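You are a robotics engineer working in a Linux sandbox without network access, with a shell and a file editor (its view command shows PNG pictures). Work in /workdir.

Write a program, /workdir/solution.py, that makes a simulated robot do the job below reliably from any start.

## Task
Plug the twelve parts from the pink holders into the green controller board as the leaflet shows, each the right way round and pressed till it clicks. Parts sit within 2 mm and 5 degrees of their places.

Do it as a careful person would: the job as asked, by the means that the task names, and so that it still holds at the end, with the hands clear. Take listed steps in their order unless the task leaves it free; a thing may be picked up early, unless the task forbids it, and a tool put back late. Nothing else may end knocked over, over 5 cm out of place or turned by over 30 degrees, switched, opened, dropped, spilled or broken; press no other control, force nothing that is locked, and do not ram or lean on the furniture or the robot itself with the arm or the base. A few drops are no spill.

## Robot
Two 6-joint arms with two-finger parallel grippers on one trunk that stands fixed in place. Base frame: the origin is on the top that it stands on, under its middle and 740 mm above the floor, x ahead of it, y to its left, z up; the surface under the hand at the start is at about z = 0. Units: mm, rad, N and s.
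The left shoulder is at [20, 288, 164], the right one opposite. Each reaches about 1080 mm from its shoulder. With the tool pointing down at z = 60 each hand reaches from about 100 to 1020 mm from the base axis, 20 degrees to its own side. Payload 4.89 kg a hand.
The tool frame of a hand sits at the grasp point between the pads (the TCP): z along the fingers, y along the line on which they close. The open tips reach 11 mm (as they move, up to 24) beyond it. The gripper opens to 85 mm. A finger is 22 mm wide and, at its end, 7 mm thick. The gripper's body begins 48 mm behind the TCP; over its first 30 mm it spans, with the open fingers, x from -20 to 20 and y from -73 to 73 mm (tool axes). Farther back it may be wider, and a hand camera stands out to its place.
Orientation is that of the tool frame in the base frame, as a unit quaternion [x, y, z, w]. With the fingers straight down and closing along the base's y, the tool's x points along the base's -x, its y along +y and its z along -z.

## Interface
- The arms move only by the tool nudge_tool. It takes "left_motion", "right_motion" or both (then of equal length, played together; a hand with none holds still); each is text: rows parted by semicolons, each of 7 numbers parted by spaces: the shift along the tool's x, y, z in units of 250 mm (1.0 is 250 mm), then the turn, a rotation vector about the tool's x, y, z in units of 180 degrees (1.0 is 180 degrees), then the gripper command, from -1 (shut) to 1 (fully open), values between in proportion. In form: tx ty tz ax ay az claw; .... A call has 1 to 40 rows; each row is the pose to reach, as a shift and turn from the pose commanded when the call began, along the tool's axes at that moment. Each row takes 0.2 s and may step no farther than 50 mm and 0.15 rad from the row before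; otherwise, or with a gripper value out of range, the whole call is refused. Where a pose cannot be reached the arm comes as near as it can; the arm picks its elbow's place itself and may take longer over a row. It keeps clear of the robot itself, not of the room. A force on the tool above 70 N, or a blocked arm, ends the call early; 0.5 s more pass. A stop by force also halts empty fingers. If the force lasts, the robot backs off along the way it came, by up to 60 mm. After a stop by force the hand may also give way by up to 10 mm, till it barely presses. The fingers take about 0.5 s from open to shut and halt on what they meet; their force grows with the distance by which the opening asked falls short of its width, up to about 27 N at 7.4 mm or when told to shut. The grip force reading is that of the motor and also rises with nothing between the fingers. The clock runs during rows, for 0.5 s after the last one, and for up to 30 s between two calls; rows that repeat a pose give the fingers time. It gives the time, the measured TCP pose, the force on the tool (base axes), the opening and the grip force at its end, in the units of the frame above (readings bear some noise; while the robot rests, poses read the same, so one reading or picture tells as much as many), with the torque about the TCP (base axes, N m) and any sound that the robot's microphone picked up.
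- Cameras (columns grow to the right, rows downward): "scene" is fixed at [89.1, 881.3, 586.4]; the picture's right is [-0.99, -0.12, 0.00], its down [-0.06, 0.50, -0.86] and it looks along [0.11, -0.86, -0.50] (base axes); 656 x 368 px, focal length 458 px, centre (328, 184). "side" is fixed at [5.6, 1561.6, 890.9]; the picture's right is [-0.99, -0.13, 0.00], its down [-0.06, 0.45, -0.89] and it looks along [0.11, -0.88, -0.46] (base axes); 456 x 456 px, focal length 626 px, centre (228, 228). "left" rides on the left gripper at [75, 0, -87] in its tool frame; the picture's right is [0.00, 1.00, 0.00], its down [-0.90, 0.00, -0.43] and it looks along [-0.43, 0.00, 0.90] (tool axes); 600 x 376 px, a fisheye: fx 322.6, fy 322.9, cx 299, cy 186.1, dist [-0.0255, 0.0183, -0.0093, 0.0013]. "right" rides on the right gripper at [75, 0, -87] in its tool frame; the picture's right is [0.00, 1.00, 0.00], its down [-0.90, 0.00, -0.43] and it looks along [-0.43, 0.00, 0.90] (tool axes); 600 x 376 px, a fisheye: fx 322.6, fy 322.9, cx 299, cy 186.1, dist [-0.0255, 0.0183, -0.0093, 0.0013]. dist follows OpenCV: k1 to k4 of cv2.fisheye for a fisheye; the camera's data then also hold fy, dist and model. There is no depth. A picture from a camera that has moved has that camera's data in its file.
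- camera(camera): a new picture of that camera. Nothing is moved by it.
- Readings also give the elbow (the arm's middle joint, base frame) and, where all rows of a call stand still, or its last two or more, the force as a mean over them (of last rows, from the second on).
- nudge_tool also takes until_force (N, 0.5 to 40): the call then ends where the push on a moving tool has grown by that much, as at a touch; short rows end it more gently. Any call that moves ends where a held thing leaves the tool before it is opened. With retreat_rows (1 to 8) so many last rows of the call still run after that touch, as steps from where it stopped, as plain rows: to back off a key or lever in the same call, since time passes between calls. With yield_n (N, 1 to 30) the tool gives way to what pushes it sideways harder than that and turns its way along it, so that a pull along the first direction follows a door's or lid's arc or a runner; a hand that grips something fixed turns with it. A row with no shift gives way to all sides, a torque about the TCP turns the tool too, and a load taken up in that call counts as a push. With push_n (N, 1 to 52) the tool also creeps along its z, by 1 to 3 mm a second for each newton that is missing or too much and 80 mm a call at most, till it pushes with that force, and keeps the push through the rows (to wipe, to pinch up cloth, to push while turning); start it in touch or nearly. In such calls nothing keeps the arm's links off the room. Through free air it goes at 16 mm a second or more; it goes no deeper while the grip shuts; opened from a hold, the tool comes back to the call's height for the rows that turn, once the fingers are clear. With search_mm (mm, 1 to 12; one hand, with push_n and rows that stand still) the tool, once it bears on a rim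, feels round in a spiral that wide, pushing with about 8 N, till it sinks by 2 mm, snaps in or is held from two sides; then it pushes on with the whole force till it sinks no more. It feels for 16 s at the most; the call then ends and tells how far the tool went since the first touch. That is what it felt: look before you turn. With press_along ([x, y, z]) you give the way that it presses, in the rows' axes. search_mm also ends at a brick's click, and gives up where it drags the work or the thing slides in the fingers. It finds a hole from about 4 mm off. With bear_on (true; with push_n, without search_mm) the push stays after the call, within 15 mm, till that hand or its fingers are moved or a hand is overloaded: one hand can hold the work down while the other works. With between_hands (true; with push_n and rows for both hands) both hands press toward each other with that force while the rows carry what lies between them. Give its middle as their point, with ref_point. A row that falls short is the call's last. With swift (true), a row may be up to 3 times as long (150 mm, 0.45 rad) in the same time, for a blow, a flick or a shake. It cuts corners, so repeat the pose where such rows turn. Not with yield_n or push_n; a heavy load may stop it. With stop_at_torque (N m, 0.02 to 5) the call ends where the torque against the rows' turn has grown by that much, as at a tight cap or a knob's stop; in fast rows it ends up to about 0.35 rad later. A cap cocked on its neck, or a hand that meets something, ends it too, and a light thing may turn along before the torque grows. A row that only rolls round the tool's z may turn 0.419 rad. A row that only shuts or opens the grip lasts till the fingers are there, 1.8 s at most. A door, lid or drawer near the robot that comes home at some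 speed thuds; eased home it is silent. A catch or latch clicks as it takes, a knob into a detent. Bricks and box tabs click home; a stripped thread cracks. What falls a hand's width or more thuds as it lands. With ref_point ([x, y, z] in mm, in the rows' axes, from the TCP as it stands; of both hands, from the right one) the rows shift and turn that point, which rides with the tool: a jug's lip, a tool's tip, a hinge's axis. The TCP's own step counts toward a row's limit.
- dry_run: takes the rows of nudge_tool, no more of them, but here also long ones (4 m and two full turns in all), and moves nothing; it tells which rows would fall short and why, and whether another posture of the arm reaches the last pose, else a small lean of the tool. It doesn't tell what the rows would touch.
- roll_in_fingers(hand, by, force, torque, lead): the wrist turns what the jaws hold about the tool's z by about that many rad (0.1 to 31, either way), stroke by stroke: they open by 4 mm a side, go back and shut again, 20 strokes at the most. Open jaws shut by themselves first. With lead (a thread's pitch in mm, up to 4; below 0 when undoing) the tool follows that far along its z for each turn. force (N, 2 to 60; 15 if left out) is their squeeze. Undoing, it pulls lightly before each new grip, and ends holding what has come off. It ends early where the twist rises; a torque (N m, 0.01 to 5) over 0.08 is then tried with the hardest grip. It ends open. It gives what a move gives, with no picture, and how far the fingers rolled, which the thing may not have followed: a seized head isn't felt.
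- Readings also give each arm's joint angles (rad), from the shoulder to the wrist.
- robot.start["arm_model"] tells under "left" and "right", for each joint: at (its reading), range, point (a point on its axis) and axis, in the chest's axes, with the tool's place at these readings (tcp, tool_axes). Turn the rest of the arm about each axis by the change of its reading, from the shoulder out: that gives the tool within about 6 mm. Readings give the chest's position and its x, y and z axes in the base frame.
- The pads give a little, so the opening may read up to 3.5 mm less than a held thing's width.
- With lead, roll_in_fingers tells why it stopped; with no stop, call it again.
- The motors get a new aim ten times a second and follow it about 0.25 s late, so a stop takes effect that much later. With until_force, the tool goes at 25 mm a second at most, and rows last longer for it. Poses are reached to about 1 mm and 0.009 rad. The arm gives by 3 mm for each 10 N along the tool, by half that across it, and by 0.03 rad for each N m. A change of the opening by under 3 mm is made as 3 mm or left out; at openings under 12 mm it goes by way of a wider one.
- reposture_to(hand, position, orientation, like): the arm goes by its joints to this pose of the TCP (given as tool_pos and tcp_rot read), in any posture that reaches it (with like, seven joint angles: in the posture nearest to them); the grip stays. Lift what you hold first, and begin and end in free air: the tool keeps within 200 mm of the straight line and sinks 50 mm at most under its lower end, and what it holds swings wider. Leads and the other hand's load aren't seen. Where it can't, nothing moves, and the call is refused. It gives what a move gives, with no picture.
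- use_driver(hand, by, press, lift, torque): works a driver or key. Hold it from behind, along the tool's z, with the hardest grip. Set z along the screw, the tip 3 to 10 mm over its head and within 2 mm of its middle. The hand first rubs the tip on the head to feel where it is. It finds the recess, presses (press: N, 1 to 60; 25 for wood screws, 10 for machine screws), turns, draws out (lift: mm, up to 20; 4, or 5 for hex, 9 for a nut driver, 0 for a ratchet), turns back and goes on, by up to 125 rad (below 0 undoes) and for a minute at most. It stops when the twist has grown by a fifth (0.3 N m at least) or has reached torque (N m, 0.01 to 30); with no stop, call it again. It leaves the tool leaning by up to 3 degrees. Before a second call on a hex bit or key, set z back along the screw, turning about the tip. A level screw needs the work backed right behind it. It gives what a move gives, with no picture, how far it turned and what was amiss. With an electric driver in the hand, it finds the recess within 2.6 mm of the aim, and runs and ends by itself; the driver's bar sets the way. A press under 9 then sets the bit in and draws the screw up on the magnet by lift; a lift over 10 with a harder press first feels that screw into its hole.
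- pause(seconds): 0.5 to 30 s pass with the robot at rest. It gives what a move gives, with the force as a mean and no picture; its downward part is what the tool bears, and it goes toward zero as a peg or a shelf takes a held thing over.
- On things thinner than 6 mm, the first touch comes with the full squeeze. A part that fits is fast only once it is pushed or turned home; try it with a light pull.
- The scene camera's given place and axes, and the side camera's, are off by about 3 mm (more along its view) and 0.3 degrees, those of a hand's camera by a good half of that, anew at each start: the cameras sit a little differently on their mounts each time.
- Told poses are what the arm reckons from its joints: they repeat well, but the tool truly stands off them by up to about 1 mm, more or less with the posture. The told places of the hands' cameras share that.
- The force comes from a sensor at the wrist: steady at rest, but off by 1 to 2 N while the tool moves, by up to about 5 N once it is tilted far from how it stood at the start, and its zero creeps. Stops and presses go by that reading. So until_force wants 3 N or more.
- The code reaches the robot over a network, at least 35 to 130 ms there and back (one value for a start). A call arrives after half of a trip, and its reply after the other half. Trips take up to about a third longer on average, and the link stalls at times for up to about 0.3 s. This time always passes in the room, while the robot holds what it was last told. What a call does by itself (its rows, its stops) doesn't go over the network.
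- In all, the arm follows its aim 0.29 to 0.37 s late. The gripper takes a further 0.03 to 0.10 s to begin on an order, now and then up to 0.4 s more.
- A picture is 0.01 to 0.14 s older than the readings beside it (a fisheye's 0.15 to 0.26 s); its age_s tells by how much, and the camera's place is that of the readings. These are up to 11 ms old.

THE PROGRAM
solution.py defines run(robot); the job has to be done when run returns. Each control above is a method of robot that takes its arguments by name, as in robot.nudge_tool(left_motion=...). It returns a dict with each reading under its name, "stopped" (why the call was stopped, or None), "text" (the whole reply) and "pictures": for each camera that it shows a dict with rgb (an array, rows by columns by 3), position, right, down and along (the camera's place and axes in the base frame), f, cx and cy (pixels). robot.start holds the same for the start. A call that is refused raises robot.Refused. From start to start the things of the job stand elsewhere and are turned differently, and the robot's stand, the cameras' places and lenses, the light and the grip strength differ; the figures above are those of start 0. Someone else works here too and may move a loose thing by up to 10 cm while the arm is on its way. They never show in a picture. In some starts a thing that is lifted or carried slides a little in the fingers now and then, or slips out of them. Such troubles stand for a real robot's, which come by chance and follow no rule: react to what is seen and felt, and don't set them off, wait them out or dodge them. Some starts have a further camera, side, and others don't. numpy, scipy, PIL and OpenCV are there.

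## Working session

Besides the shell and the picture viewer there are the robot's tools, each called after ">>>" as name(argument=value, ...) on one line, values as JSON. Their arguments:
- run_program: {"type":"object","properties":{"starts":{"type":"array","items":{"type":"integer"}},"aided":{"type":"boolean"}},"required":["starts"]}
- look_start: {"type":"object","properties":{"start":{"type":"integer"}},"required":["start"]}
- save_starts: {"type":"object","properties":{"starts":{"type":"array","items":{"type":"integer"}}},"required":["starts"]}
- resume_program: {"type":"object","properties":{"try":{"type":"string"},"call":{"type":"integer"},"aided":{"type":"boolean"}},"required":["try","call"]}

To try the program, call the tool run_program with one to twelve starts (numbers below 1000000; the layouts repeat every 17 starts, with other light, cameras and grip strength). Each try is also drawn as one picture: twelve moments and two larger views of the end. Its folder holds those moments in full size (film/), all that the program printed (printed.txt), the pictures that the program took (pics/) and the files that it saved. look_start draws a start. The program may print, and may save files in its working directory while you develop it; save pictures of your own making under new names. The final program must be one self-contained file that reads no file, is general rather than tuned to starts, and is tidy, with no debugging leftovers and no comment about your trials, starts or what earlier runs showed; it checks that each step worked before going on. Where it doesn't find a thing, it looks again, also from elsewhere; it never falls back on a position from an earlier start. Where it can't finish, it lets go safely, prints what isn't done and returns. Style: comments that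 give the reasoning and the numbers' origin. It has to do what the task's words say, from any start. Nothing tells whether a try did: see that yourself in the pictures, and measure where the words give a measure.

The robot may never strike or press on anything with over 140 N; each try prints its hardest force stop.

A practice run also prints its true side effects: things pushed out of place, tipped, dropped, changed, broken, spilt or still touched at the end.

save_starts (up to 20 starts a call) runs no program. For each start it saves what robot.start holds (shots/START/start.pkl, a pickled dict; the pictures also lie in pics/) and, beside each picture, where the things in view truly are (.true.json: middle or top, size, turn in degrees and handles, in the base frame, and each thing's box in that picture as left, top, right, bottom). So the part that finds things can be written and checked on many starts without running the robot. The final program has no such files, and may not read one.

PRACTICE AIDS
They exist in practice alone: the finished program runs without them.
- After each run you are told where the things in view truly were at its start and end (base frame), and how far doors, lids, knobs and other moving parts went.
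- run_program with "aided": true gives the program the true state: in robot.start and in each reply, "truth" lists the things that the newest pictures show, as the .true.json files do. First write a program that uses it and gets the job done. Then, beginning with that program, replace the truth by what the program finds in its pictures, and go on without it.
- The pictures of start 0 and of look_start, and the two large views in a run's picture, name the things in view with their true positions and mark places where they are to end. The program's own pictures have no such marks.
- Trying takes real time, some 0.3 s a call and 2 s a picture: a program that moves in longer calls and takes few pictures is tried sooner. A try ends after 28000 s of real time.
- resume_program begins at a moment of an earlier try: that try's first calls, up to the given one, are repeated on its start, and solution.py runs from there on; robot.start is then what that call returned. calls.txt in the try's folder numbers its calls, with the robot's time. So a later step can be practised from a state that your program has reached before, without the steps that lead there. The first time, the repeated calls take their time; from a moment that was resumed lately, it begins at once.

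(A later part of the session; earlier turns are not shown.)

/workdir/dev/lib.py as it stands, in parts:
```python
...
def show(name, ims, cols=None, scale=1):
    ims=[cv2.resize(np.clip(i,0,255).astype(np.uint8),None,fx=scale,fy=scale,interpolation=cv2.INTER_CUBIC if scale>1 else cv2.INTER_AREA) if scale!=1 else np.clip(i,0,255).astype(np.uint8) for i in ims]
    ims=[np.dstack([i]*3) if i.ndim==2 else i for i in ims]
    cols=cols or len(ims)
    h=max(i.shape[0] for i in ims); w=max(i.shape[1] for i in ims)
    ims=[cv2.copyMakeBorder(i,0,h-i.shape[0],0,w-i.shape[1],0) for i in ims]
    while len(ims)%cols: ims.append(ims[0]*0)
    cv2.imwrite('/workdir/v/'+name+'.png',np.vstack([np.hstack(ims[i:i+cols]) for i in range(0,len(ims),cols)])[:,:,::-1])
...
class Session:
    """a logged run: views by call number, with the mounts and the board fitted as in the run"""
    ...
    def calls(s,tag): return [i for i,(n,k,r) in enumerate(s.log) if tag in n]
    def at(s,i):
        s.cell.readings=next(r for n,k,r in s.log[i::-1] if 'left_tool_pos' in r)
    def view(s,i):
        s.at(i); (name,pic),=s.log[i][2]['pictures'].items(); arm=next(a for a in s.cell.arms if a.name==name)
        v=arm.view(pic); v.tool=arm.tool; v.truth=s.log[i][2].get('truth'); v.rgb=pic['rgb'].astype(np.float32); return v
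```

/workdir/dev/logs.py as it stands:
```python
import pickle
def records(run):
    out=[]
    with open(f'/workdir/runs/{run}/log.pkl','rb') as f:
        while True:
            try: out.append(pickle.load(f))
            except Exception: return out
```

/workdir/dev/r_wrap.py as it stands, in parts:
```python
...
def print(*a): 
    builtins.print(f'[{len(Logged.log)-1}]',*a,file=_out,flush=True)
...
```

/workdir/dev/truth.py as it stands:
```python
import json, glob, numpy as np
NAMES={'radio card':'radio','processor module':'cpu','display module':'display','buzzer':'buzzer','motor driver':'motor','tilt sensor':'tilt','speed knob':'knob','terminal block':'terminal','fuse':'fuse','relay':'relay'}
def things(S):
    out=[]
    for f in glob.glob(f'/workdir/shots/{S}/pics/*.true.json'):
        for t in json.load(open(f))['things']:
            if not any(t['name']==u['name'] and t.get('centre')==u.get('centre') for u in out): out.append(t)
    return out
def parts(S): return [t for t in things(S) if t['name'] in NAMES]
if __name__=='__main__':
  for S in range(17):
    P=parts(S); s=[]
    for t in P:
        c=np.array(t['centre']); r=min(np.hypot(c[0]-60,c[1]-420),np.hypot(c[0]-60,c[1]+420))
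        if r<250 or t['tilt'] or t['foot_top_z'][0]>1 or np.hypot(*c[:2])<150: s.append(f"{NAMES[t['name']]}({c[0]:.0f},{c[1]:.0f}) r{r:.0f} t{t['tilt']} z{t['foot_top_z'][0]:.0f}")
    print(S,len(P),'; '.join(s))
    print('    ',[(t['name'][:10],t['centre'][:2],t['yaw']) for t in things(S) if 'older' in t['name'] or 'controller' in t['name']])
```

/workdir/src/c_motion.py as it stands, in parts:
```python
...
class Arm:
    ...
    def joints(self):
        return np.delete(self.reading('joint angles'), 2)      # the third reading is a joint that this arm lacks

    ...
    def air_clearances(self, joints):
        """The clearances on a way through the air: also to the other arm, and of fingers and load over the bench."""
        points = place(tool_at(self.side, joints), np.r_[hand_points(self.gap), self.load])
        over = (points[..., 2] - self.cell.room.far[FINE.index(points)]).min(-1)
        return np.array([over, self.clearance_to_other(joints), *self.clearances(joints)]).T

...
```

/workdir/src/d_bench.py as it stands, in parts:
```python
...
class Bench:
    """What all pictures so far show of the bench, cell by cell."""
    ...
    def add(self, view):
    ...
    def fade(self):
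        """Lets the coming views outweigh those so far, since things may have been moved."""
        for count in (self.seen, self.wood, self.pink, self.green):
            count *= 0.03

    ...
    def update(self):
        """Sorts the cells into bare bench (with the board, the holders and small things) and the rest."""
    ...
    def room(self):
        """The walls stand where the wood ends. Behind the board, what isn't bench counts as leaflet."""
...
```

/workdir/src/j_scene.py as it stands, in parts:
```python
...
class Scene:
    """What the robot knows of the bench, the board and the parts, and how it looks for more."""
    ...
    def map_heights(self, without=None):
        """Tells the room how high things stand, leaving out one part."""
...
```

>>> run_program(starts=[4,8,9,10,11,12], aided=true)

```text
start 4: the program ran to its end; ended at 1123 s after 520 calls; force stops 0; side effects: none; picture: runs/021_start4/film.png
truly, at the start (base frame, mm): radio card middle [192.0, 146.0, 10.0], turned -26.0 degrees; processor module middle [434.0, 101.0, 8.0], turned 137.0 degrees; display module middle [402.0, -286.0, 10.0], turned 180.0 degrees; buzzer middle [147.0, -151.0, 10.0], turned 45.0 degrees; motor driver middle [159.0, 25.0, 12.0], turned 138.0 degrees; tilt sensor middle [259.0, 290.0, 8.0], turned -45.0 degrees; speed knob middle [75.0, -128.0, 9.0], turned -108.0 degrees; motor driver middle [237.0, -463.0, 12.0], turned 38.0 degrees; terminal block middle [408.0, -113.0, 11.0], turned 132.0 degrees; fuse middle [340.0, 272.0, 5.0], turned 1.0 degrees; relay middle [182.0, -30.0, 14.0], turned 45.0 degrees; terminal block middle [174.0, -365.0, 11.0], turned -37.0 degrees; controller leaflet middle [571.0, -189.0, 133.0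], turned -99.0 degrees; roller middle [378.0, 380.0, 22.0], turned 0.0 degrees; roller middle [332.0, 380.0, 22.0], turned 0.0 degrees; roller middle [378.0, 440.0, 22.0], turned 0.0 degrees
truly, at the end (base frame, mm): radio card middle [363.0, -3.0, 23.0], turned -90.0 degrees; processor module middle [363.0, -61.0, 22.0], turned -90.0 degrees; display module middle [363.0, -119.0, 24.0], turned -90.0 degrees; buzzer middle [363.0, -177.0, 24.0], turned -91.0 degrees; motor driver middle [313.0, -3.0, 26.0], turned -90.0 degrees; tilt sensor middle [313.0, -61.0, 22.0], turned -90.0 degrees; speed knob middle [313.0, -119.0, 29.0], turned -89.0 degrees; motor driver middle [313.0, -177.0, 26.0], turned -90.0 degrees; terminal block middle [263.0, -3.0, 24.0], turned -90.0 degrees; fuse middle [263.0, -61.0, 27.0], turned 90.0 degrees; relay middle [263.0, -119.0, 28.0], turned -90.0 degrees; terminal block middle [263.0, -177.0, 24.0], turned -90.0 degrees

start 8: the program ran to its end; ended at 1589 s after 691 calls; force stops 0; side effects: none; picture: runs/021_start8/film.png
truly, at the start (base frame, mm): radio card middle [289.0, 99.0, 12.0], turned -171.0 degrees; processor module middle [168.0, 342.0, 8.0], turned -37.0 degrees; display module middle [378.0, -346.0, 10.0], turned -60.0 degrees; buzzer middle [144.0, -120.0, 12.0], turned -34.0 degrees; motor driver middle [47.0, 114.0, 12.0], turned 62.0 degrees; tilt sensor middle [57.0, 210.0, 8.0], turned 26.0 degrees; speed knob middle [365.0, -13.0, 9.0], turned -176.0 degrees; motor driver middle [243.0, -231.0, 22.0], turned -43.0 degrees; terminal block middle [123.0, 102.0, 11.0], turned 152.0 degrees; fuse middle [134.0, -38.0, 13.0], turned -149.0 degrees; relay middle [319.0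, -437.0, 14.0], turned 51.0 degrees; terminal block middle [321.0, -203.0, 8.0], turned 23.0 degrees; controller leaflet middle [516.0, -85.0, 133.0], turned -88.0 degrees; module holder middle [245.0, -290.0, 8.0], turned -90.0 degrees; module holder middle [245.0, 210.0, 8.0], turned -90.0 degrees
truly, at the end (base frame, mm): radio card middle [313.0, 47.0, 23.0], turned -90.0 degrees; processor module middle [313.0, -11.0, 22.0], turned -89.0 degrees; display module middle [313.0, -69.0, 24.0], turned -89.0 degrees; buzzer middle [313.0, -127.0, 24.0], turned -91.0 degrees; motor driver middle [263.0, 47.0, 26.0], turned -91.0 degrees; tilt sensor middle [263.0, -11.0, 22.0], turned -89.0 degrees; speed knob middle [263.0, -69.0, 29.0], turned -93.0 degrees; motor driver middle [263.0, -127.0, 26.0], turned -90.0 degrees; terminal block middle [213.0, 47.0, 24.0], turned -90.0 degrees; fuse middle [213.0, -11.0, 27.0], turned -89.0 degrees; relay middle [213.0, -68.0, 29.0], turned -89.0 degrees; terminal block middle [213.0, -127.0, 24.0], turned -90.0 degrees

start 9: the program did not end by itself; ended at 19735 s after 4806 calls; force stops 0; side effects: none; picture: runs/021_start9/film.png
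truly, at the start (base frame, mm): radio card middle [301.0, 103.0, 13.0], turned -161.0 degrees; processor module middle [463.0, 267.0, 8.0], turned -107.0 degrees; display module middle [266.0, -457.0, 10.0], turned 79.0 degrees; buzzer middle [143.0, -130.0, 10.0], turned -96.0 degrees; motor driver middle [131.0, 18.0, 12.0], turned -107.0 degrees; tilt sensor middle [210.0, 102.0, 8.0], turned 91.0 degrees; speed knob middle [330.0, -187.0, 9.0], turned -170.0 degrees; motor driver middle [358.0, -251.0, 12.0], turned -36.0 degrees; terminal block middle [355.0, 129.0, 11.0], turned 87.0 degrees; fuse middle [63.0, 195.0, 13.0], turned 64.0 degrees; relay middle [71.0, -302.0, 14.0], turned 138.0 degrees; terminal block middle [115.0, -71.0, 11.0], turned 79.0 degrees; controller leaflet middle [523.0, -6.0, 133.0], turned -100.0 degrees; module holder middle [245.0, -290.0, 8.0], turned -90.0 degrees
truly, at the end (base frame, mm): radio card middle [313.0, 47.0, 23.0], turned -90.0 degrees; processor module middle [313.0, -11.0, 22.0], turned -90.0 degrees; display module middle [323.0, -78.0, 30.0], turned 57.0 degrees; buzzer middle [143.0, -130.0, 10.0], turned -96.0 degrees; motor driver middle [131.0, 18.0, 12.0], turned -107.0 degrees; tilt sensor middle [210.0, 102.0, 8.0], turned 91.0 degrees; speed knob middle [330.0, -187.0, 9.0], turned -170.0 degrees; motor driver middle [358.0, -251.0, 12.0], turned -36.0 degrees; terminal block middle [355.0, 129.0, 11.0], turned 87.0 degrees; fuse middle [63.0, 195.0, 13.0], turned 64.0 degrees; relay middle [71.0, -302.0, 14.0], turned 138.0 degrees; terminal block middle [115.0, -71.0, 11.0], turned 79.0 degrees

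start 10: the program ran to its end; ended at 1473 s after 646 calls; force stops 0; side effects: none; picture: runs/021_start10/film.png
truly, at the start (base frame, mm): radio card middle [368.0, 169.0, 10.0], turned 75.0 degrees; processor module middle [98.0, 96.0, 8.0], turned 150.0 degrees; display module middle [435.0, -242.0, 10.0], turned -58.0 degrees; buzzer middle [185.0, -119.0, 10.0], turned -91.0 degrees; motor driver middle [230.0, 183.0, 22.0], turned -43.0 degrees; tilt sensor middle [163.0, 20.0, 8.0], turned -149.0 degrees; speed knob middle [145.0, -264.0, 9.0], turned -175.0 degrees; motor driver middle [200.0, -276.0, 12.0], turned -166.0 degrees; terminal block middle [164.0, -52.0, 11.0], turned 13.0 degrees; fuse middle [383.0, 307.0, 13.0], turned 173.0 degrees; relay middle [433.0, -148.0, 14.0], turned 36.0 degrees; terminal block middle [195.0, 41.0, 8.0], turned -101.0 degrees; controller leaflet middle [532.0, 118.0, 133.0], turned -96.0 degrees; module holder middle [295.0, -240.0, 8.0], turned -90.0 degrees; module holder middle [288.0, 264.0, 8.0], turned -95.0 degrees; roller middle [378.0, 480.0, 22.0], turned 0.0 degrees
truly, at the end (base frame, mm): radio card middle [363.0, 97.0, 23.0], turned -90.0 degrees; processor module middle [363.0, 39.0, 22.0], turned -90.0 degrees; display module middle [363.0, -19.0, 24.0], turned -90.0 degrees; buzzer middle [363.0, -77.0, 24.0], turned -91.0 degrees; motor driver middle [313.0, 97.0, 26.0], turned -90.0 degrees; tilt sensor middle [313.0, 39.0, 22.0], turned -90.0 degrees; speed knob middle [313.0, -19.0, 29.0], turned -89.0 degrees; motor driver middle [313.0, -77.0, 26.0], turned -90.0 degrees; terminal block middle [263.0, 97.0, 24.0], turned -90.0 degrees; fuse middle [263.0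, 39.0, 27.0], turned -90.0 degrees; relay middle [263.0, -18.0, 28.0], turned -90.0 degrees; terminal block middle [263.0, -77.0, 24.0], turned -90.0 degrees

start 11: the program ran to its end; ended at 1704 s after 755 calls; force stops 0; side effects: none; picture: runs/021_start11/film.png
truly, at the start (base frame, mm): radio card middle [189.0, 292.0, 20.0], turned -88.0 degrees; processor module middle [220.0, 207.0, 10.0], turned 164.0 degrees; display module middle [372.0, -120.0, 10.0], turned -135.0 degrees; buzzer middle [274.0, -334.0, 10.0], turned -15.0 degrees; motor driver middle [401.0, 272.0, 12.0], turned -91.0 degrees; tilt sensor middle [80.0, 263.0, 8.0], turned 144.0 degrees; speed knob middle [130.0, -285.0, 9.0], turned 57.0 degrees; motor driver middle [360.0, 24.0, 12.0], turned -172.0 degrees; terminal block middle [103.0, 162.0, 11.0], turned 136.0 degrees; fuse middle [364.0, 222.0, 13.0], turned -155.0 degrees; relay middle [215.0, -318.0, 14.0], turned -112.0 degrees; terminal block middle [152.0, 27.0, 8.0], turned 106.0 degrees; controller leaflet middle [540.0, 15.0, 133.0], turned -82.0 degrees; module holder middle [245.0, -190.0, 8.0], turned -90.0 degrees
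truly, at the end (base frame, mm): radio card middle [313.0, 147.0, 23.0], turned -90.0 degrees; processor module middle [313.0, 89.0, 22.0], turned -90.0 degrees; display module middle [313.0, 31.0, 24.0], turned -90.0 degrees; buzzer middle [313.0, -27.0, 24.0], turned -90.0 degrees; motor driver middle [263.0, -27.0, 26.0], turned -90.0 degrees; tilt sensor middle [263.0, 89.0, 22.0], turned -90.0 degrees; speed knob middle [263.0, 31.0, 29.0], turned -88.0 degrees; motor driver middle [263.0, 147.0, 26.0], turned -90.0 degrees; terminal block middle [213.0, 147.0, 24.0], turned -90.0 degrees; fuse middle [213.0, 89.0, 27.0], turned -91.0 degrees; relay middle [213.0, 31.0, 28.0], turned -90.0 degrees; terminal block middle [213.0, -27.0, 24.0], turned -91.0 degrees

start 12: the program ran to its end; ended at 1578 s after 703 calls; force stops 0; side effects: none; picture: runs/021_start12/film.png
truly, at the start (base frame, mm): radio card middle [143.0, 290.0, 10.0], turned -122.0 degrees; processor module middle [392.0, 361.0, 8.0], turned -158.0 degrees; display module middle [179.0, -70.0, 10.0], turned -176.0 degrees; buzzer middle [194.0, -2.0, 12.0], turned -73.0 degrees; motor driver middle [382.0, 195.0, 12.0], turned 3.0 degrees; tilt sensor middle [171.0, 374.0, 8.0], turned 90.0 degrees; speed knob middle [285.0, -201.0, 19.0], turned -175.0 degrees; motor driver middle [428.0, -215.0, 12.0], turned -126.0 degrees; terminal block middle [427.0, 109.0, 11.0], turned 41.0 degrees; fuse middle [201.0, 92.0, 5.0], turned -34.0 degrees; relay middle [275.0, -282.0, 24.0], turned 179.0 degrees; terminal block middle [146.0, -264.0, 11.0], turned 139.0 degrees; controller leaflet middle [586.0, 83.0, 133.0], turned -85.0 degrees; roller middle [378.0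, 480.0, 22.0], turned 0.0 degrees; omni wheel leaflet middle [604.0, 720.0, 133.0], turned -90.0 degrees; roller middle [378.0, 540.0, 22.0], turned 0.0 degrees
truly, at the end (base frame, mm): radio card middle [363.0, 97.0, 23.0], turned -90.0 degrees; processor module middle [363.0, 39.0, 22.0], turned -90.0 degrees; display module middle [363.0, -19.0, 24.0], turned -89.0 degrees; buzzer middle [363.0, -77.0, 24.0], turned -88.0 degrees; motor driver middle [313.0, 97.0, 26.0], turned -90.0 degrees; tilt sensor middle [313.0, 39.0, 22.0], turned -90.0 degrees; speed knob middle [313.0, -19.0, 29.0], turned -92.0 degrees; motor driver middle [313.0, -77.0, 26.0], turned -90.0 degrees; terminal block middle [263.0, 97.0, 24.0], turned -89.0 degrees; fuse middle [263.0, 39.0, 27.0], turned -90.0 degrees; relay middle [263.0, -19.0, 28.0], turned -90.0 degrees; terminal block middle [263.0, -77.0, 24.0], turned -90.0 degrees
```

```bash
cd /workdir; sed -n '25,75p' runs/021_start9/out.txt | cut -c1-200; echo ...; tail -12 runs/021_start9/out.txt | cut -c1-200; wc -l runs/021_start9/out.txt; tail -5 runs/021_start9/calls.txt | cut -c1-300
```

```text
[106]    examine radio n2 [405.  162.9  11.8] yaw -135 z 1.00 c 0.46 lead 0.25 [0.64 0.14 0.51 0.13]
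[106]       truth [('radio', [407.0, 163.0, 10.0], -135.0, 0)]
[106]    move left cost 2.2 plugs True width 20.0 play 5.0 lean 0 tilt 2 goal tilt 0 [313.  47.  13.]
[111]    hover 0.54 [-1.38 -0.33  0.04 -0.   -0.   -0.08]
[113]    down [-0.15  0.18  0.07 -0.   -0.   -0.  ] None
[114]    gap 20.1 of 20.0 force [-0.3  0.2  0.9] 32.4
[118]    held 0.40 slid 0.0 [ 0.58 -0.44 -0.  ] [0.  1.5 0. ]
[118]    board 0.63 [ 0.33 -0.21 -0.    0.    0.   -0.  ]
[119]    aim [0.   0.32 9.11]
[120]    push [-1.4   0.62  2.31] [0.6 0.1 2.1] snap [[-1.3, 0.1, -6.1]] it sank and bears again, or is held from two sides; the comm
[122] ('cpu', -29, 53) 306.1
[128]    examine cpu n2 [462.6 266.2   9. ] yaw -107 z 1.00 c 0.78 lead 0.55 [0.47 0.02 0.54 0.48]
[128]       truth [('cpu', [463.0, 267.0, 8.0], -107.0, 0)]
[128]    move left cost 2.3 plugs True width 34.0 play 5.0 lean 0 tilt 0 goal tilt 0 [313. -11.  13.]
[131]    hover 0.87 [ 0.21  0.11 -0.    0.   -0.   -0.96]
[133]    down [ 0.03 -0.14  0.3  -0.   -0.    0.01] None
[134]    gap 34.3 of 34.0 force [-0.3  0.   0.7] 31.3
[138]    held 0.69 slid 0.0 [ 0.13 -0.62  0.  ] [-0.   1.7 -0. ]
[138]    board 0.62 [-0.04  0.05  0.    0.    0.   -0.  ]
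[139]    aim [-0.36  0.38  9.63]
[140]    push [-0.16 -0.52 -0.67] [0.4 0.4 1.4] snap [[0.0, -0.5, -6.2]] it sank and bears again, or is held from two sides; the comm
[142] ('display', 29, 53) 350.3
[148]    examine display n2 [ 266.5 -456.6   10. ] yaw 79 z 1.00 c 0.38 lead 0.04 [0.64 0.11 0.27 0.23]
[150]    examine display n3 [ 264.3 -458.2   10. ] yaw 79 z 1.00 c 0.28 lead 0.01 [0.53 0.06 0.26 0.04]
[152]    examine display n4 [ 263.9 -458.9   10. ] yaw -101 z 1.00 c 0.27 lead 0.02 [0.61 0.06 0.26 0.03]
[152]       truth [('display', [266.0, -457.0, 10.0], 79.0, 0)]
[152]    move right cost 5.0 plugs True width 38.0 play 5.0 lean 15 tilt 15 goal tilt 15 [313. -69.  13.]
[155]    hover 0.47 [-2.45  1.22  0.   -0.   -0.   -0.17]
[157]    down [ 0.15  0.15 -0.51 -0.01  0.    0.  ] None
[158]    gap 38.0 of 38.0 force [-1.1  0.   1.8] 31.9
[162]    held 0.47 slid 0.0 [-0.24  0.16  0.  ] [ 0.  -7.9 -0. ]
[162]    board 0.58 [-0.39 -0.11 -0.    0.    0.    0.  ]
[163]    aim [-0.12 -0.01  9.24]
[164]    push [ 3.48 -0.51  2.94] [-0.4  0.5  2.4] None [[2.5, -0.7, -2.2]]  it sank and bears again, or is held from two sides; the com
[164]    recover from: the display doesn't go in
[169]    held 0.46 slid 0.0 [ 0.03  1.56 -0.  ] [-0. -5.  0.]
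[171]    set down [ 0.1 -0.1  1.6] [ 1.1 -0.8 -0.8]
[174] TROUBLE the display doesn't go in
[179]    examine display n2 [ 483.4 -354.    12.8] yaw -151 z 1.00 c 0.51 lead 0.06 [0.59 0.09 0.33 0.36]
[181]    examine display n3 [ 484.1 -355.    10. ] yaw 30 z 1.00 c 0.25 lead 0.02 [0.62 0.08 0.22 0.06]
[183]    examine display n4 [ 483.1 -355.6   10. ] yaw 30 z 1.00 c 0.22 lead 0.03 [ 0.55  0.08  0.24 -0.03]
[183]       truth [('display', [485.0, -353.0, 10.0], -150.0, 0)]
[183]    move right cost 2.0 plugs True width 38.0 play 5.0 lean 0 tilt 0 goal tilt 0 [313. -69.  13.]
[186]    hover 0.62 [ 2.49 -0.17 -0.    0.    0.    1.23]
[188]    down [ 0.16  0.51  0.43  0.01 -0.01  0.  ] None
[189]    gap 38.0 of 38.0 force [ 0.  -0.4  0.6] 31.6
[193]    DROP display [316. -68. 128.] 0.81
[194]    HEARD thud
[195]    recover from: dropped for practice
[196] TROUBLE dropped for practice
[206]    found display [ 384. -171.   10.] 0.31 in 3
...
[4799]    see: no free way for the right arm
[4800]    see: no free way for the right arm
[4800]    see: no free way for the right arm
[4801]    see: no free way for the right arm
[4802]    see: no free way for the right arm
[4802]    see: no free way for the right arm
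[4802]    see: no free way for the right arm
[4803]    see: no free way for the right arm
[4804]    see: no free way for the right arm
[4804]    see: no free way for the right arm
[4805]    see: no free way for the right arm
[4805]    see: no free way for the right arm
7277 runs/021_start9/out.txt
4802 19716.4 s nudge_tool
4803 19721.9 s nudge_tool
4804 19725.1 s nudge_tool
4805 19729.3 s nudge_tool
4806 19734.6 s nudge_tool
```

```bash
cd /workdir && sed -n '3,24p;76,135p' runs/021_start9/out.txt | cut -c1-190 | uniq -f1 -c | cut -c4-; echo; cut -d']' -f2- runs/021_start9/out.txt | sed 's/[0-9.-]\+/N/g' | cut -c1-50 | sort | uniq -c | sort -rn | head -8
```

```text
   1 [38] ('radio', -87, 53) 74.4
   1 [42]    examine radio n2 [298.9 101.3  14.9] yaw -160 z 0.65 c 0.26 lead 0.30 [0.72 0.37 0.38 0.  ]
   1 [45]    examine radio n3 [299.8 101.4  13.3] yaw -163 z 0.58 c 0.22 lead 0.18 [0.71 0.37 0.31 0.02]
   1 [47]    examine radio n4 [299.1 101.2  14.3] yaw -163 z 0.58 c 0.20 lead 0.14 [0.7  0.33 0.27 0.01]
   1 [47]       truth [('radio', [301.0, 103.0, 13.0], -161.0, 52)]
   1 [47]    move right cost 14.2 plugs False width 32.0 play 5.0 lean 45 tilt 15 goal tilt 45 [378. 216.   0.]
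   1 [51]    hover 0.50 [-0.77  0.04  1.02  0.34  0.09  0.25]
   1 [53]    down [-0.28 -0.22  0.23 -0.    0.   -0.  ] None
   1 [54]    gap 32.0 of 32.0 force [ 0.2 -0.2 -0.1] 31.9
   1 [56]    DROP radio [360. 205.  89.] 0.79
   1 [58]    recover from: dropped for practice
   1 [59] TROUBLE dropped for practice
   1 [70]    found radio [319. 171.  16.] 0.32 in 3
   1 [74]    examine radio n2 [316.4 142.2  15. ] yaw -0 z 0.74 c 0.00 lead -0.12 [-0.48  0.    0.14 -0.05]
   1 [74]       truth [('radio', [407.0, 163.0, 10.0], -135.0, 0)]
   1 [74]    found radio [ 408. -188.   22.] 0.32 in 3
   1 [79]    examine radio n2 [ 411.6 -189.8   10.7] yaw -99 z 0.82 c 0.04 lead 0.01 [ 0.75  0.65  0.18 -0.05]
   1 [79]       truth [('radio', [407.0, 163.0, 10.0], -135.0, 0)]
   1 [79]    found radio [330.  91.  14.] 0.14 in 3
   1 [83]    examine radio n2 [316.2  89.4   8.2] yaw 86 z 0.01 c 0.12 lead 0.00 [ 0.32  0.2   0.15 -0.  ]
   1 [83]       truth [('radio', [407.0, 163.0, 10.0], -135.0, 0)]
   1 [101]    found radio [407. 163.  10.] 0.42 in 8
   1 [211]    examine display n2 [ 385.5 -170.2   10. ] yaw 80 z 1.00 c 0.30 lead 0.02 [ 0.82  0.07  0.36 -0.13]
   1 [213]    examine display n3 [ 385.3 -170.1   10. ] yaw -100 z 1.00 c 0.27 lead 0.04 [ 0.74  0.05  0.33 -0.11]
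   1 [216]    examine display n4 [ 385.6 -170.4   10. ] yaw 79 z 1.00 c 0.26 lead 0.01 [ 0.71  0.04  0.3  -0.09]
   1 [216]       truth [('display', [385.0, -170.0, 10.0], 79.0, 180)]
   1 [216]    move right cost 13.5 plugs False width 38.0 play 5.0 lean 45 tilt 45 goal tilt 45 [ 482. -352.    0.]
   1 [222]    hover 0.21 [ 1.96  0.03 -0.    0.    0.    6.98]
   1 [224]    down [-0.18 -0.09  0.11 -0.   -0.   -0.  ] None
   1 [225]    gap 39.3 of 38.0 force [ 2.2 -1.5  0.2] 31.6
   1 [229]    held 0.26 slid 0.0 [-1.1  -0.18  0.  ] [-0.  -5.5 -0. ]
   1 [231]    set down [-0.4  0.   1.2] [ 2.2 -1.1 -1.2]
   1 [239]    examine display n2 [ 477.9 -352.8   10. ] yaw 53 z 1.00 c 0.32 lead 0.04 [ 0.73  0.07  0.35 -0.05]
   1 [241]    examine display n3 [ 477.8 -352.8   10. ] yaw -127 z 1.00 c 0.25 lead 0.01 [ 0.76  0.07  0.29 -0.07]
   1 [244]    examine display n4 [ 478.5 -353.2   10. ] yaw 52 z 1.00 c 0.23 lead 0.01 [ 0.76  0.04  0.26 -0.06]
   1 [244]       truth [('display', [480.0, -351.0, 10.0], 53.0, 180)]
   1 [244]    move right cost 2.0 plugs True width 26.0 play 5.0 lean 0 tilt 0 goal tilt 0 [313. -69.  13.]
   1 [248]    hover 0.41 [ 1.56  1.39 -0.   -0.   -0.   -1.37]
   1 [250]    down [-0.    0.71 -0.18  0.    0.    0.  ] None
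   1 [251]    gap 26.1 of 26.0 force [ 0.2 -0.4  1.3] 31.9
   1 [254]    DROP display [314. -69.  90.] 1.00
   1 [256]    recover from: dropped for practice
   1 [257] TROUBLE dropped for practice
   1 [264]    found display [ 362. -109.   11.] 0.31 in 3
   1 [268]    examine display n2 [ 362.1 -107.8   12.9] yaw -115 z 0.96 c 0.28 lead 0.02 [ 0.88  0.15  0.31 -0.04]
   1 [270]    examine display n3 [ 363.  -107.8   10. ] yaw 71 z 1.00 c 0.18 lead 0.03 [ 0.86  0.17  0.24 -0.11]
   1 [272]    examine display n4 [ 362.4 -107.3   10. ] yaw -112 z 1.00 c 0.17 lead 0.02 [ 0.81  0.22  0.23 -0.07]
   1 [272]       truth [('display', [364.0, -107.0, 10.0], -112.0, 180)]
   1 [272]    found in 3
   1 [290]    found in 8
   1 [347]    found display [ 364. -107.    9.] 0.35 in 24
   1 [352]    examine display n2 [ 361.7 -107.9   10. ] yaw -112 z -1.00 c 0.33 lead 0.01 [ 0.66  0.12  0.33 -0.  ]
   1 [354]    examine display n3 [ 361.4 -108.4   10. ] yaw 68 z 1.00 c 0.23 lead 0.06 [ 0.87  0.08  0.3  -0.15]
   1 [356]    examine display n4 [ 363.2 -109.1   10. ] yaw 69 z 1.00 c 0.21 lead 0.02 [ 0.84  0.15  0.27 -0.13]
   1 [356]       truth [('display', [364.0, -107.0, 10.0], -112.0, 180)]
   1 [356]    move right cost 5.2 plugs True width 38.0 play 5.0 lean 0 tilt 0 goal tilt 0 [313. -69.  13.]
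   1 [359]    hover 0.33 [ 1.26  0.42  0.    0.   -0.   -0.79]
   1 [361]    down [ 0.09 -0.29  0.44  0.   -0.   -0.  ] None
   1 [362]    gap 38.0 of 38.0 force [-0.1  0.2  0.7] 31.5
   1 [365]    DROP display [318. -75.  87.] 0.85
   1 [367]    recover from: dropped for practice
   1 [368] TROUBLE dropped for practice
   1 [376]    found display [322. -78.  28.] 0.22 in 3
   1 [380]    examine display n2 [323.1 -77.   28.3] yaw -122 z 0.99 c 0.30 lead 0.01 [ 0.69  0.06  0.34 -0.07]
   1 [382]    examine display n3 [323.  -76.8  28.2] yaw -122 z 0.99 c 0.27 lead 0.04 [ 0.75  0.07  0.3  -0.07]
   1 [385]    examine display n4 [323.7 -77.3  28.6] yaw 57 z 1.00 c 0.18 lead 0.02 [ 0.77  0.08  0.22 -0.09]
   1 [385]       truth [('display', [323.0, -78.0, 30.0], 57.0, 180)]
   1 [385]    found in 3
   1 [402]    found in 8
  12 [452]    see: no free way for the right arm
   1 [453]    found display [323. -77.  30.] 0.28 in 21

   6937     see: no free way for the right arm
    144     found in N
     14     examine display nN [ N N   N ] yaw N z N c N l
     12  TROUBLE no motor to be seen
     10        truth [('display', [N, N, N], N, N)]
      6  TROUBLE no tilt to be seen
      6  TROUBLE no terminal to be seen
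      6  TROUBLE no knob to be seen
```

View /workdir/runs/021_start9/film.png

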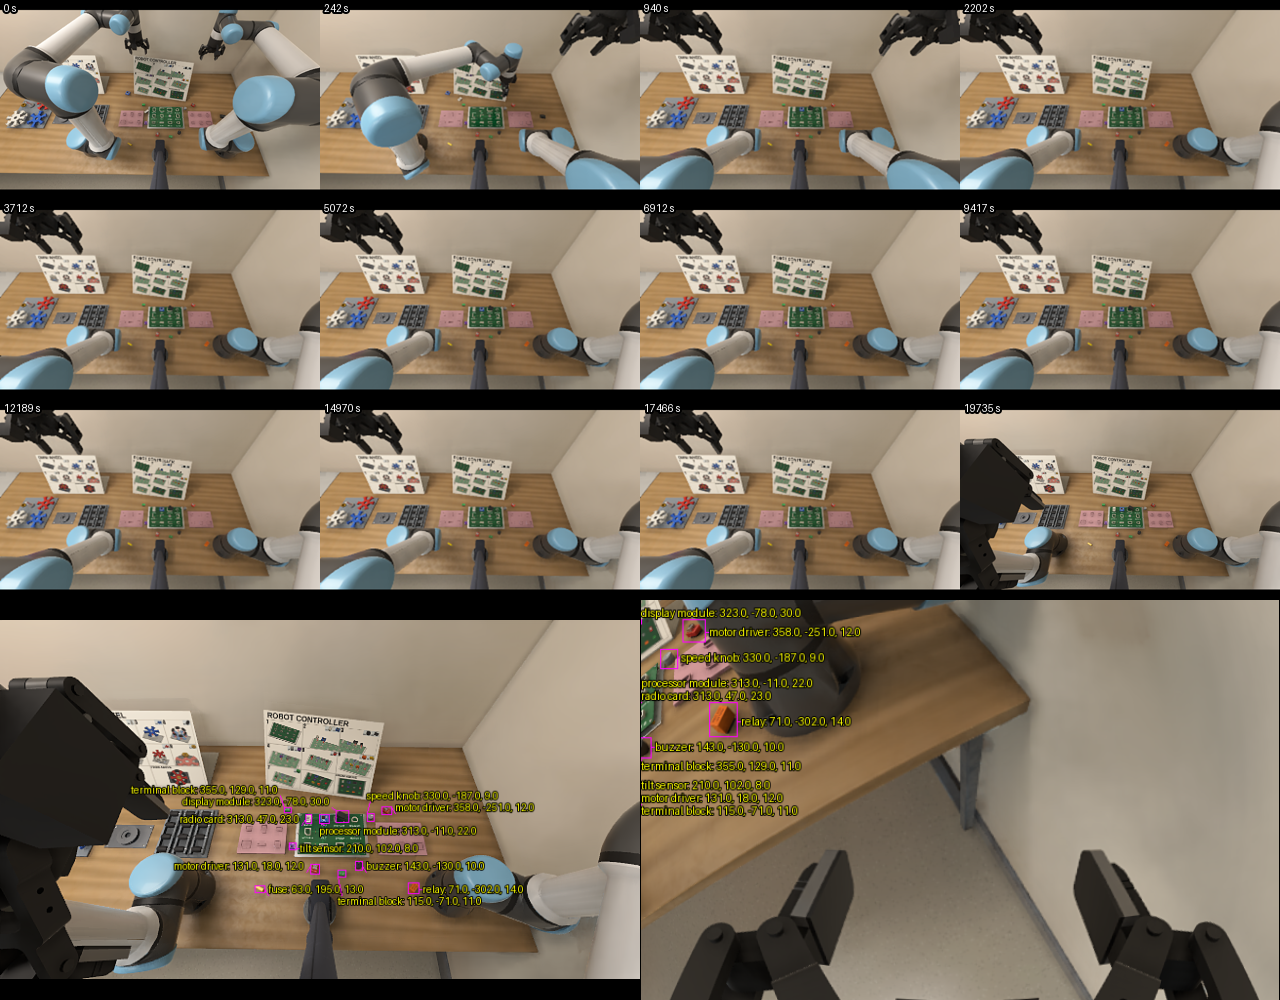

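```bash
cd /workdir && head -2 runs/021_start9/out.txt | cut -c1-200; python - <<'EOF'
import pickle
# keep only the first 520 calls of that log
f=open('/workdir/runs/021_start9/log.pkl','rb'); L=[pickle.load(f) for _ in range(520)]; f.close()
with open('/workdir/runs/021_start9/log.pkl','wb') as g:
    for r in L: pickle.dump(r,g)
EOF
cat > dev/t_trap.py <<'EOF'
import sys; sys.path.insert(0,'/workdir/dev')
from lib import *
S=Session('021_start9'); b=Bench(); sc=Scene(S.cell); sc.bench=b; sc.board=S.board
first=True
for i in [i for i in S.calls('map_bench/see/look') if i<456]:
    if i in (min(j for j in S.calls('map_bench/see/look') if j>272),min(j for j in S.calls('map_bench/see/look') if j>385)): b.fade()
    b.add(S.view(i)); b.board=S.board; b.update(); S.cell.room=b.room(); sc.map_heights()
    if i>425 or i in(24,26): print(i,'walls',S.cell.room.back_wall,S.cell.room.right_wall,[ (a.name[0],a.joints,a.air_clearances(a.joints[None]).round()[0]) for a in S.cell.arms])
for i in range(440,460): 
    S.at(i); print(i,S.log[i][0][-50:],[a.joints for a in S.cell.arms])
pickle.dump(b,open('/tmp/b9.pkl','wb'))
show('flat',[b.flat*255.,(b.wood/(b.seen+1e-9))*255],2,2)
EOF
python dev/t_trap.py
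```

```text
[38] board 0.45 [260.24 -40.3   -0.13] 6 [ 0.77  1.35  2.1  -0.    0.01  0.  ] [-0.91 -0.59 -0.4  -0.   -0.    0.  ]
[38]    found terminal [355. 129.  10.] 0.54 display [ 265. -456.   10.] 0.47 relay [  71. -302.   15.] 0.43 tilt [210. 102.   9.] 0.42 motor [ 358. -252.   12.] 0.37 cpu [462. 266.   9.] 0.37 termina
427 walls 690.0 -644.0 [('l', array([ 0.7 , -0.1 ,  0.59,  0.5 ,  1.57, -0.  ]), array([637., 220.,  78., 185., 120.,  52.])), ('r', array([0.67, 0.41, 1.63, 2.04, 1.57, 0.68]), array([ 52., 220.,  78., 138., 474.,  16.]))]
429 walls 690.0 -644.0 [('l', array([ 0.7 , -0.1 ,  0.59,  0.5 ,  1.57, -0.  ]), array([637., 235.,  78., 185., 120.,  52.])), ('r', array([0.88, 0.21, 1.9 , 2.12, 1.57, 0.88]), array([ 90., 235.,  78., 131., 384.,  52.]))]
431 walls 690.0 -644.0 [('l', array([ 0.7 , -0.1 ,  0.59,  0.5 ,  1.57, -0.  ]), array([637., 254.,  78., 185., 120.,  52.])), ('r', array([0.6 , 0.17, 2.21, 1.96, 0.88, 0.97]), array([ 41., 254., 114.,  75., 296.,  52.]))]
434 walls 690.0 -644.0 [('l', array([1.5 , 0.  , 0.5 , 0.5 , 1.57, 0.01]), array([609.,  52.,  78.,  67., 159.,  52.])), ('r', array([1.5 , 0.37, 1.66, 2.03, 1.57, 1.5 ]), array([100.,  52.,  78.,  14., 460.,  52.]))]
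436 walls 690.0 -644.0 [('l', array([1.5 , 0.  , 0.5 , 0.5 , 1.57, 0.01]), array([609., 403.,  78.,  67., 159.,  52.])), ('r', array([ 0.74, -0.44,  2.52,  1.67,  1.23,  0.67]), array([ 63., 403.,  36.,  45., 128.,  48.]))]
438 walls 690.0 -644.0 [('l', array([1.5 , 0.  , 0.5 , 0.5 , 1.57, 0.01]), array([609., 367.,  78.,  67., 159.,  52.])), ('r', array([ 0.84, -0.54,  2.51,  1.97,  1.57,  0.84]), array([ 91., 367.,  78.,  76., 118.,   7.]))]
440 walls 690.0 -644.0 [('l', array([1.5 , 0.  , 0.5 , 0.5 , 1.57, 0.01]), array([609., 321.,  78.,  67., 159.,  52.])), ('r', array([ 0.47, -0.26,  2.36,  2.1 ,  1.57,  0.47]), array([ 91., 321.,  78., 168., 197.,  52.]))]
442 walls 690.0 -644.0 [('l', array([1.5 , 0.  , 0.5 , 0.5 , 1.57, 0.01]), array([609., 275.,  78.,  67., 159.,  52.])), ('r', array([ 0.39, -0.04,  2.29,  2.5 ,  1.67,  0.37]), array([ 49., 275.,  72., 157., 249.,  14.]))]
444 walls 690.0 -644.0 [('l', array([1.5 , 0.  , 0.5 , 0.5 , 1.57, 0.01]), array([609., 259.,  78.,  67., 159.,  52.])), ('r', array([-0.21, -0.11,  2.25,  2.14,  1.57, -0.22]), array([ 90., 259.,  78., 160., 247.,  52.]))]
446 walls 690.0 -644.0 [('l', array([1.5 , 0.  , 0.5 , 0.5 , 1.57, 0.01]), array([609., 227.,  78.,  67., 159.,  52.])), ('r', array([-0.39, -0.72,  2.57,  1.85,  1.57, -0.39]), array([ 80., 227.,  27.,  27.,  79.,  52.]))]
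448 walls 690.0 -644.0 [('l', array([1.5 , 0.  , 0.5 , 0.5 , 1.57, 0.01]), array([609., 282.,  78.,  67., 159.,  52.])), ('r', array([ 0.13, -0.34,  2.48,  1.65,  1.76, -0.34]), array([ 39., 282.,  39., 139., 148.,  52.]))]
450 walls 690.0 -644.0 [('l', array([1.5 , 0.  , 0.5 , 0.5 , 1.57, 0.01]), array([609., 386.,  78.,  67., 159.,  52.])), ('r', array([ 1.88, -0.06,  2.35,  1.51,  1.71, -0.15]), array([  2., 386.,  64.,  73., 207.,  52.]))]
452 walls 690.0 -640.0 [('l', array([1.5 , 0.  , 0.5 , 0.5 , 1.57, 0.01]), array([609., 431.,  78.,  67., 159.,  52.])), ('r', array([2.77, 0.04, 1.92, 1.18, 1.47, 0.11]), array([111., 431.,  84., 251., 310.,  -4.]))]
440 camera:seek/searches/survey/map_bench/see/look [array([1.5 , 0.  , 0.5 , 0.5 , 1.57, 0.01]), array([ 0.47, -0.26,  2.36,  2.1 ,  1.57,  0.47])]
441 nudge_tool:map_bench/see/go/go_joints [array([1.5 , 0.  , 0.5 , 0.5 , 1.57, 0.01]), array([ 0.39, -0.04,  2.29,  2.5 ,  1.67,  0.37])]
442 camera:seek/searches/survey/map_bench/see/look [array([1.5 , 0.  , 0.5 , 0.5 , 1.57, 0.01]), array([ 0.39, -0.04,  2.29,  2.5 ,  1.67,  0.37])]
443 nudge_tool:map_bench/see/go/go_joints [array([1.5 , 0.  , 0.5 , 0.5 , 1.57, 0.01]), array([-0.21, -0.11,  2.25,  2.14,  1.57, -0.22])]
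444 camera:seek/searches/survey/map_bench/see/look [array([1.5 , 0.  , 0.5 , 0.5 , 1.57, 0.01]), array([-0.21, -0.11,  2.25,  2.14,  1.57, -0.22])]
445 nudge_tool:map_bench/see/go/go_joints [array([1.5 , 0.  , 0.5 , 0.5 , 1.57, 0.01]), array([-0.39, -0.72,  2.57,  1.85,  1.57, -0.39])]
446 camera:seek/searches/survey/map_bench/see/look [array([1.5 , 0.  , 0.5 , 0.5 , 1.57, 0.01]), array([-0.39, -0.72,  2.57,  1.85,  1.57, -0.39])]
447 nudge_tool:map_bench/see/go/go_joints [array([1.5 , 0.  , 0.5 , 0.5 , 1.57, 0.01]), array([ 0.13, -0.34,  2.48,  1.65,  1.76, -0.34])]
448 camera:seek/searches/survey/map_bench/see/look [array([1.5 , 0.  , 0.5 , 0.5 , 1.57, 0.01]), array([ 0.13, -0.34,  2.48,  1.65,  1.76, -0.34])]
449 nudge_tool:map_bench/see/go/go_joints [array([1.5 , 0.  , 0.5 , 0.5 , 1.57, 0.01]), array([ 1.88, -0.06,  2.35,  1.51,  1.71, -0.15])]
450 camera:seek/searches/survey/map_bench/see/look [array([1.5 , 0.  , 0.5 , 0.5 , 1.57, 0.01]), array([ 1.88, -0.06,  2.35,  1.51,  1.71, -0.15])]
451 nudge_tool:map_bench/see/go/go_joints [array([1.5 , 0.  , 0.5 , 0.5 , 1.57, 0.01]), array([2.77, 0.04, 1.92, 1.18, 1.47, 0.11])]
452 camera:seek/searches/survey/map_bench/see/look [array([1.5 , 0.  , 0.5 , 0.5 , 1.57, 0.01]), array([2.77, 0.04, 1.92, 1.18, 1.47, 0.11])]
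453 nudge_tool:map_bench/see/make_way/go_joints [array([ 0.  , -0.45,  1.11,  0.65,  1.57, -0.01]), array([2.77, 0.04, 1.93, 1.18, 1.47, 0.11])]
454 nudge_tool:examine/see/make_way/go_joints [array([-0.  , -0.45,  1.1 ,  0.65,  1.57,  0.  ]), array([2.77, 0.04, 1.93, 1.18, 1.47, 0.11])]
455 nudge_tool:examine/see/make_way/go_joints [array([ 0.01, -0.45,  1.1 ,  0.65,  1.58,  0.  ]), array([2.77, 0.04, 1.93, 1.18, 1.47, 0.11])]
456 nudge_tool:examine/see/make_way/go_joints [array([-0.  , -0.45,  1.1 ,  0.65,  1.57,  0.  ]), array([2.77, 0.04, 1.93, 1.18, 1.47, 0.11])]
457 nudge_tool:examine/see/make_way/go_joints [array([-0.01, -0.46,  1.11,  0.66,  1.57, -0.01]), array([2.77, 0.04, 1.93, 1.18, 1.47, 0.11])]
458 nudge_tool:examine/see/make_way/go_joints [array([ 0.01, -0.45,  1.1 ,  0.65,  1.58,  0.02]), array([2.77, 0.04, 1.93, 1.18, 1.47, 0.11])]
459 nudge_tool:examine/see/make_way/go_joints [array([-0.01, -0.45,  1.1 ,  0.65,  1.57, -0.01]), array([2.77, 0.04, 1.93, 1.18, 1.47, 0.11])]
```

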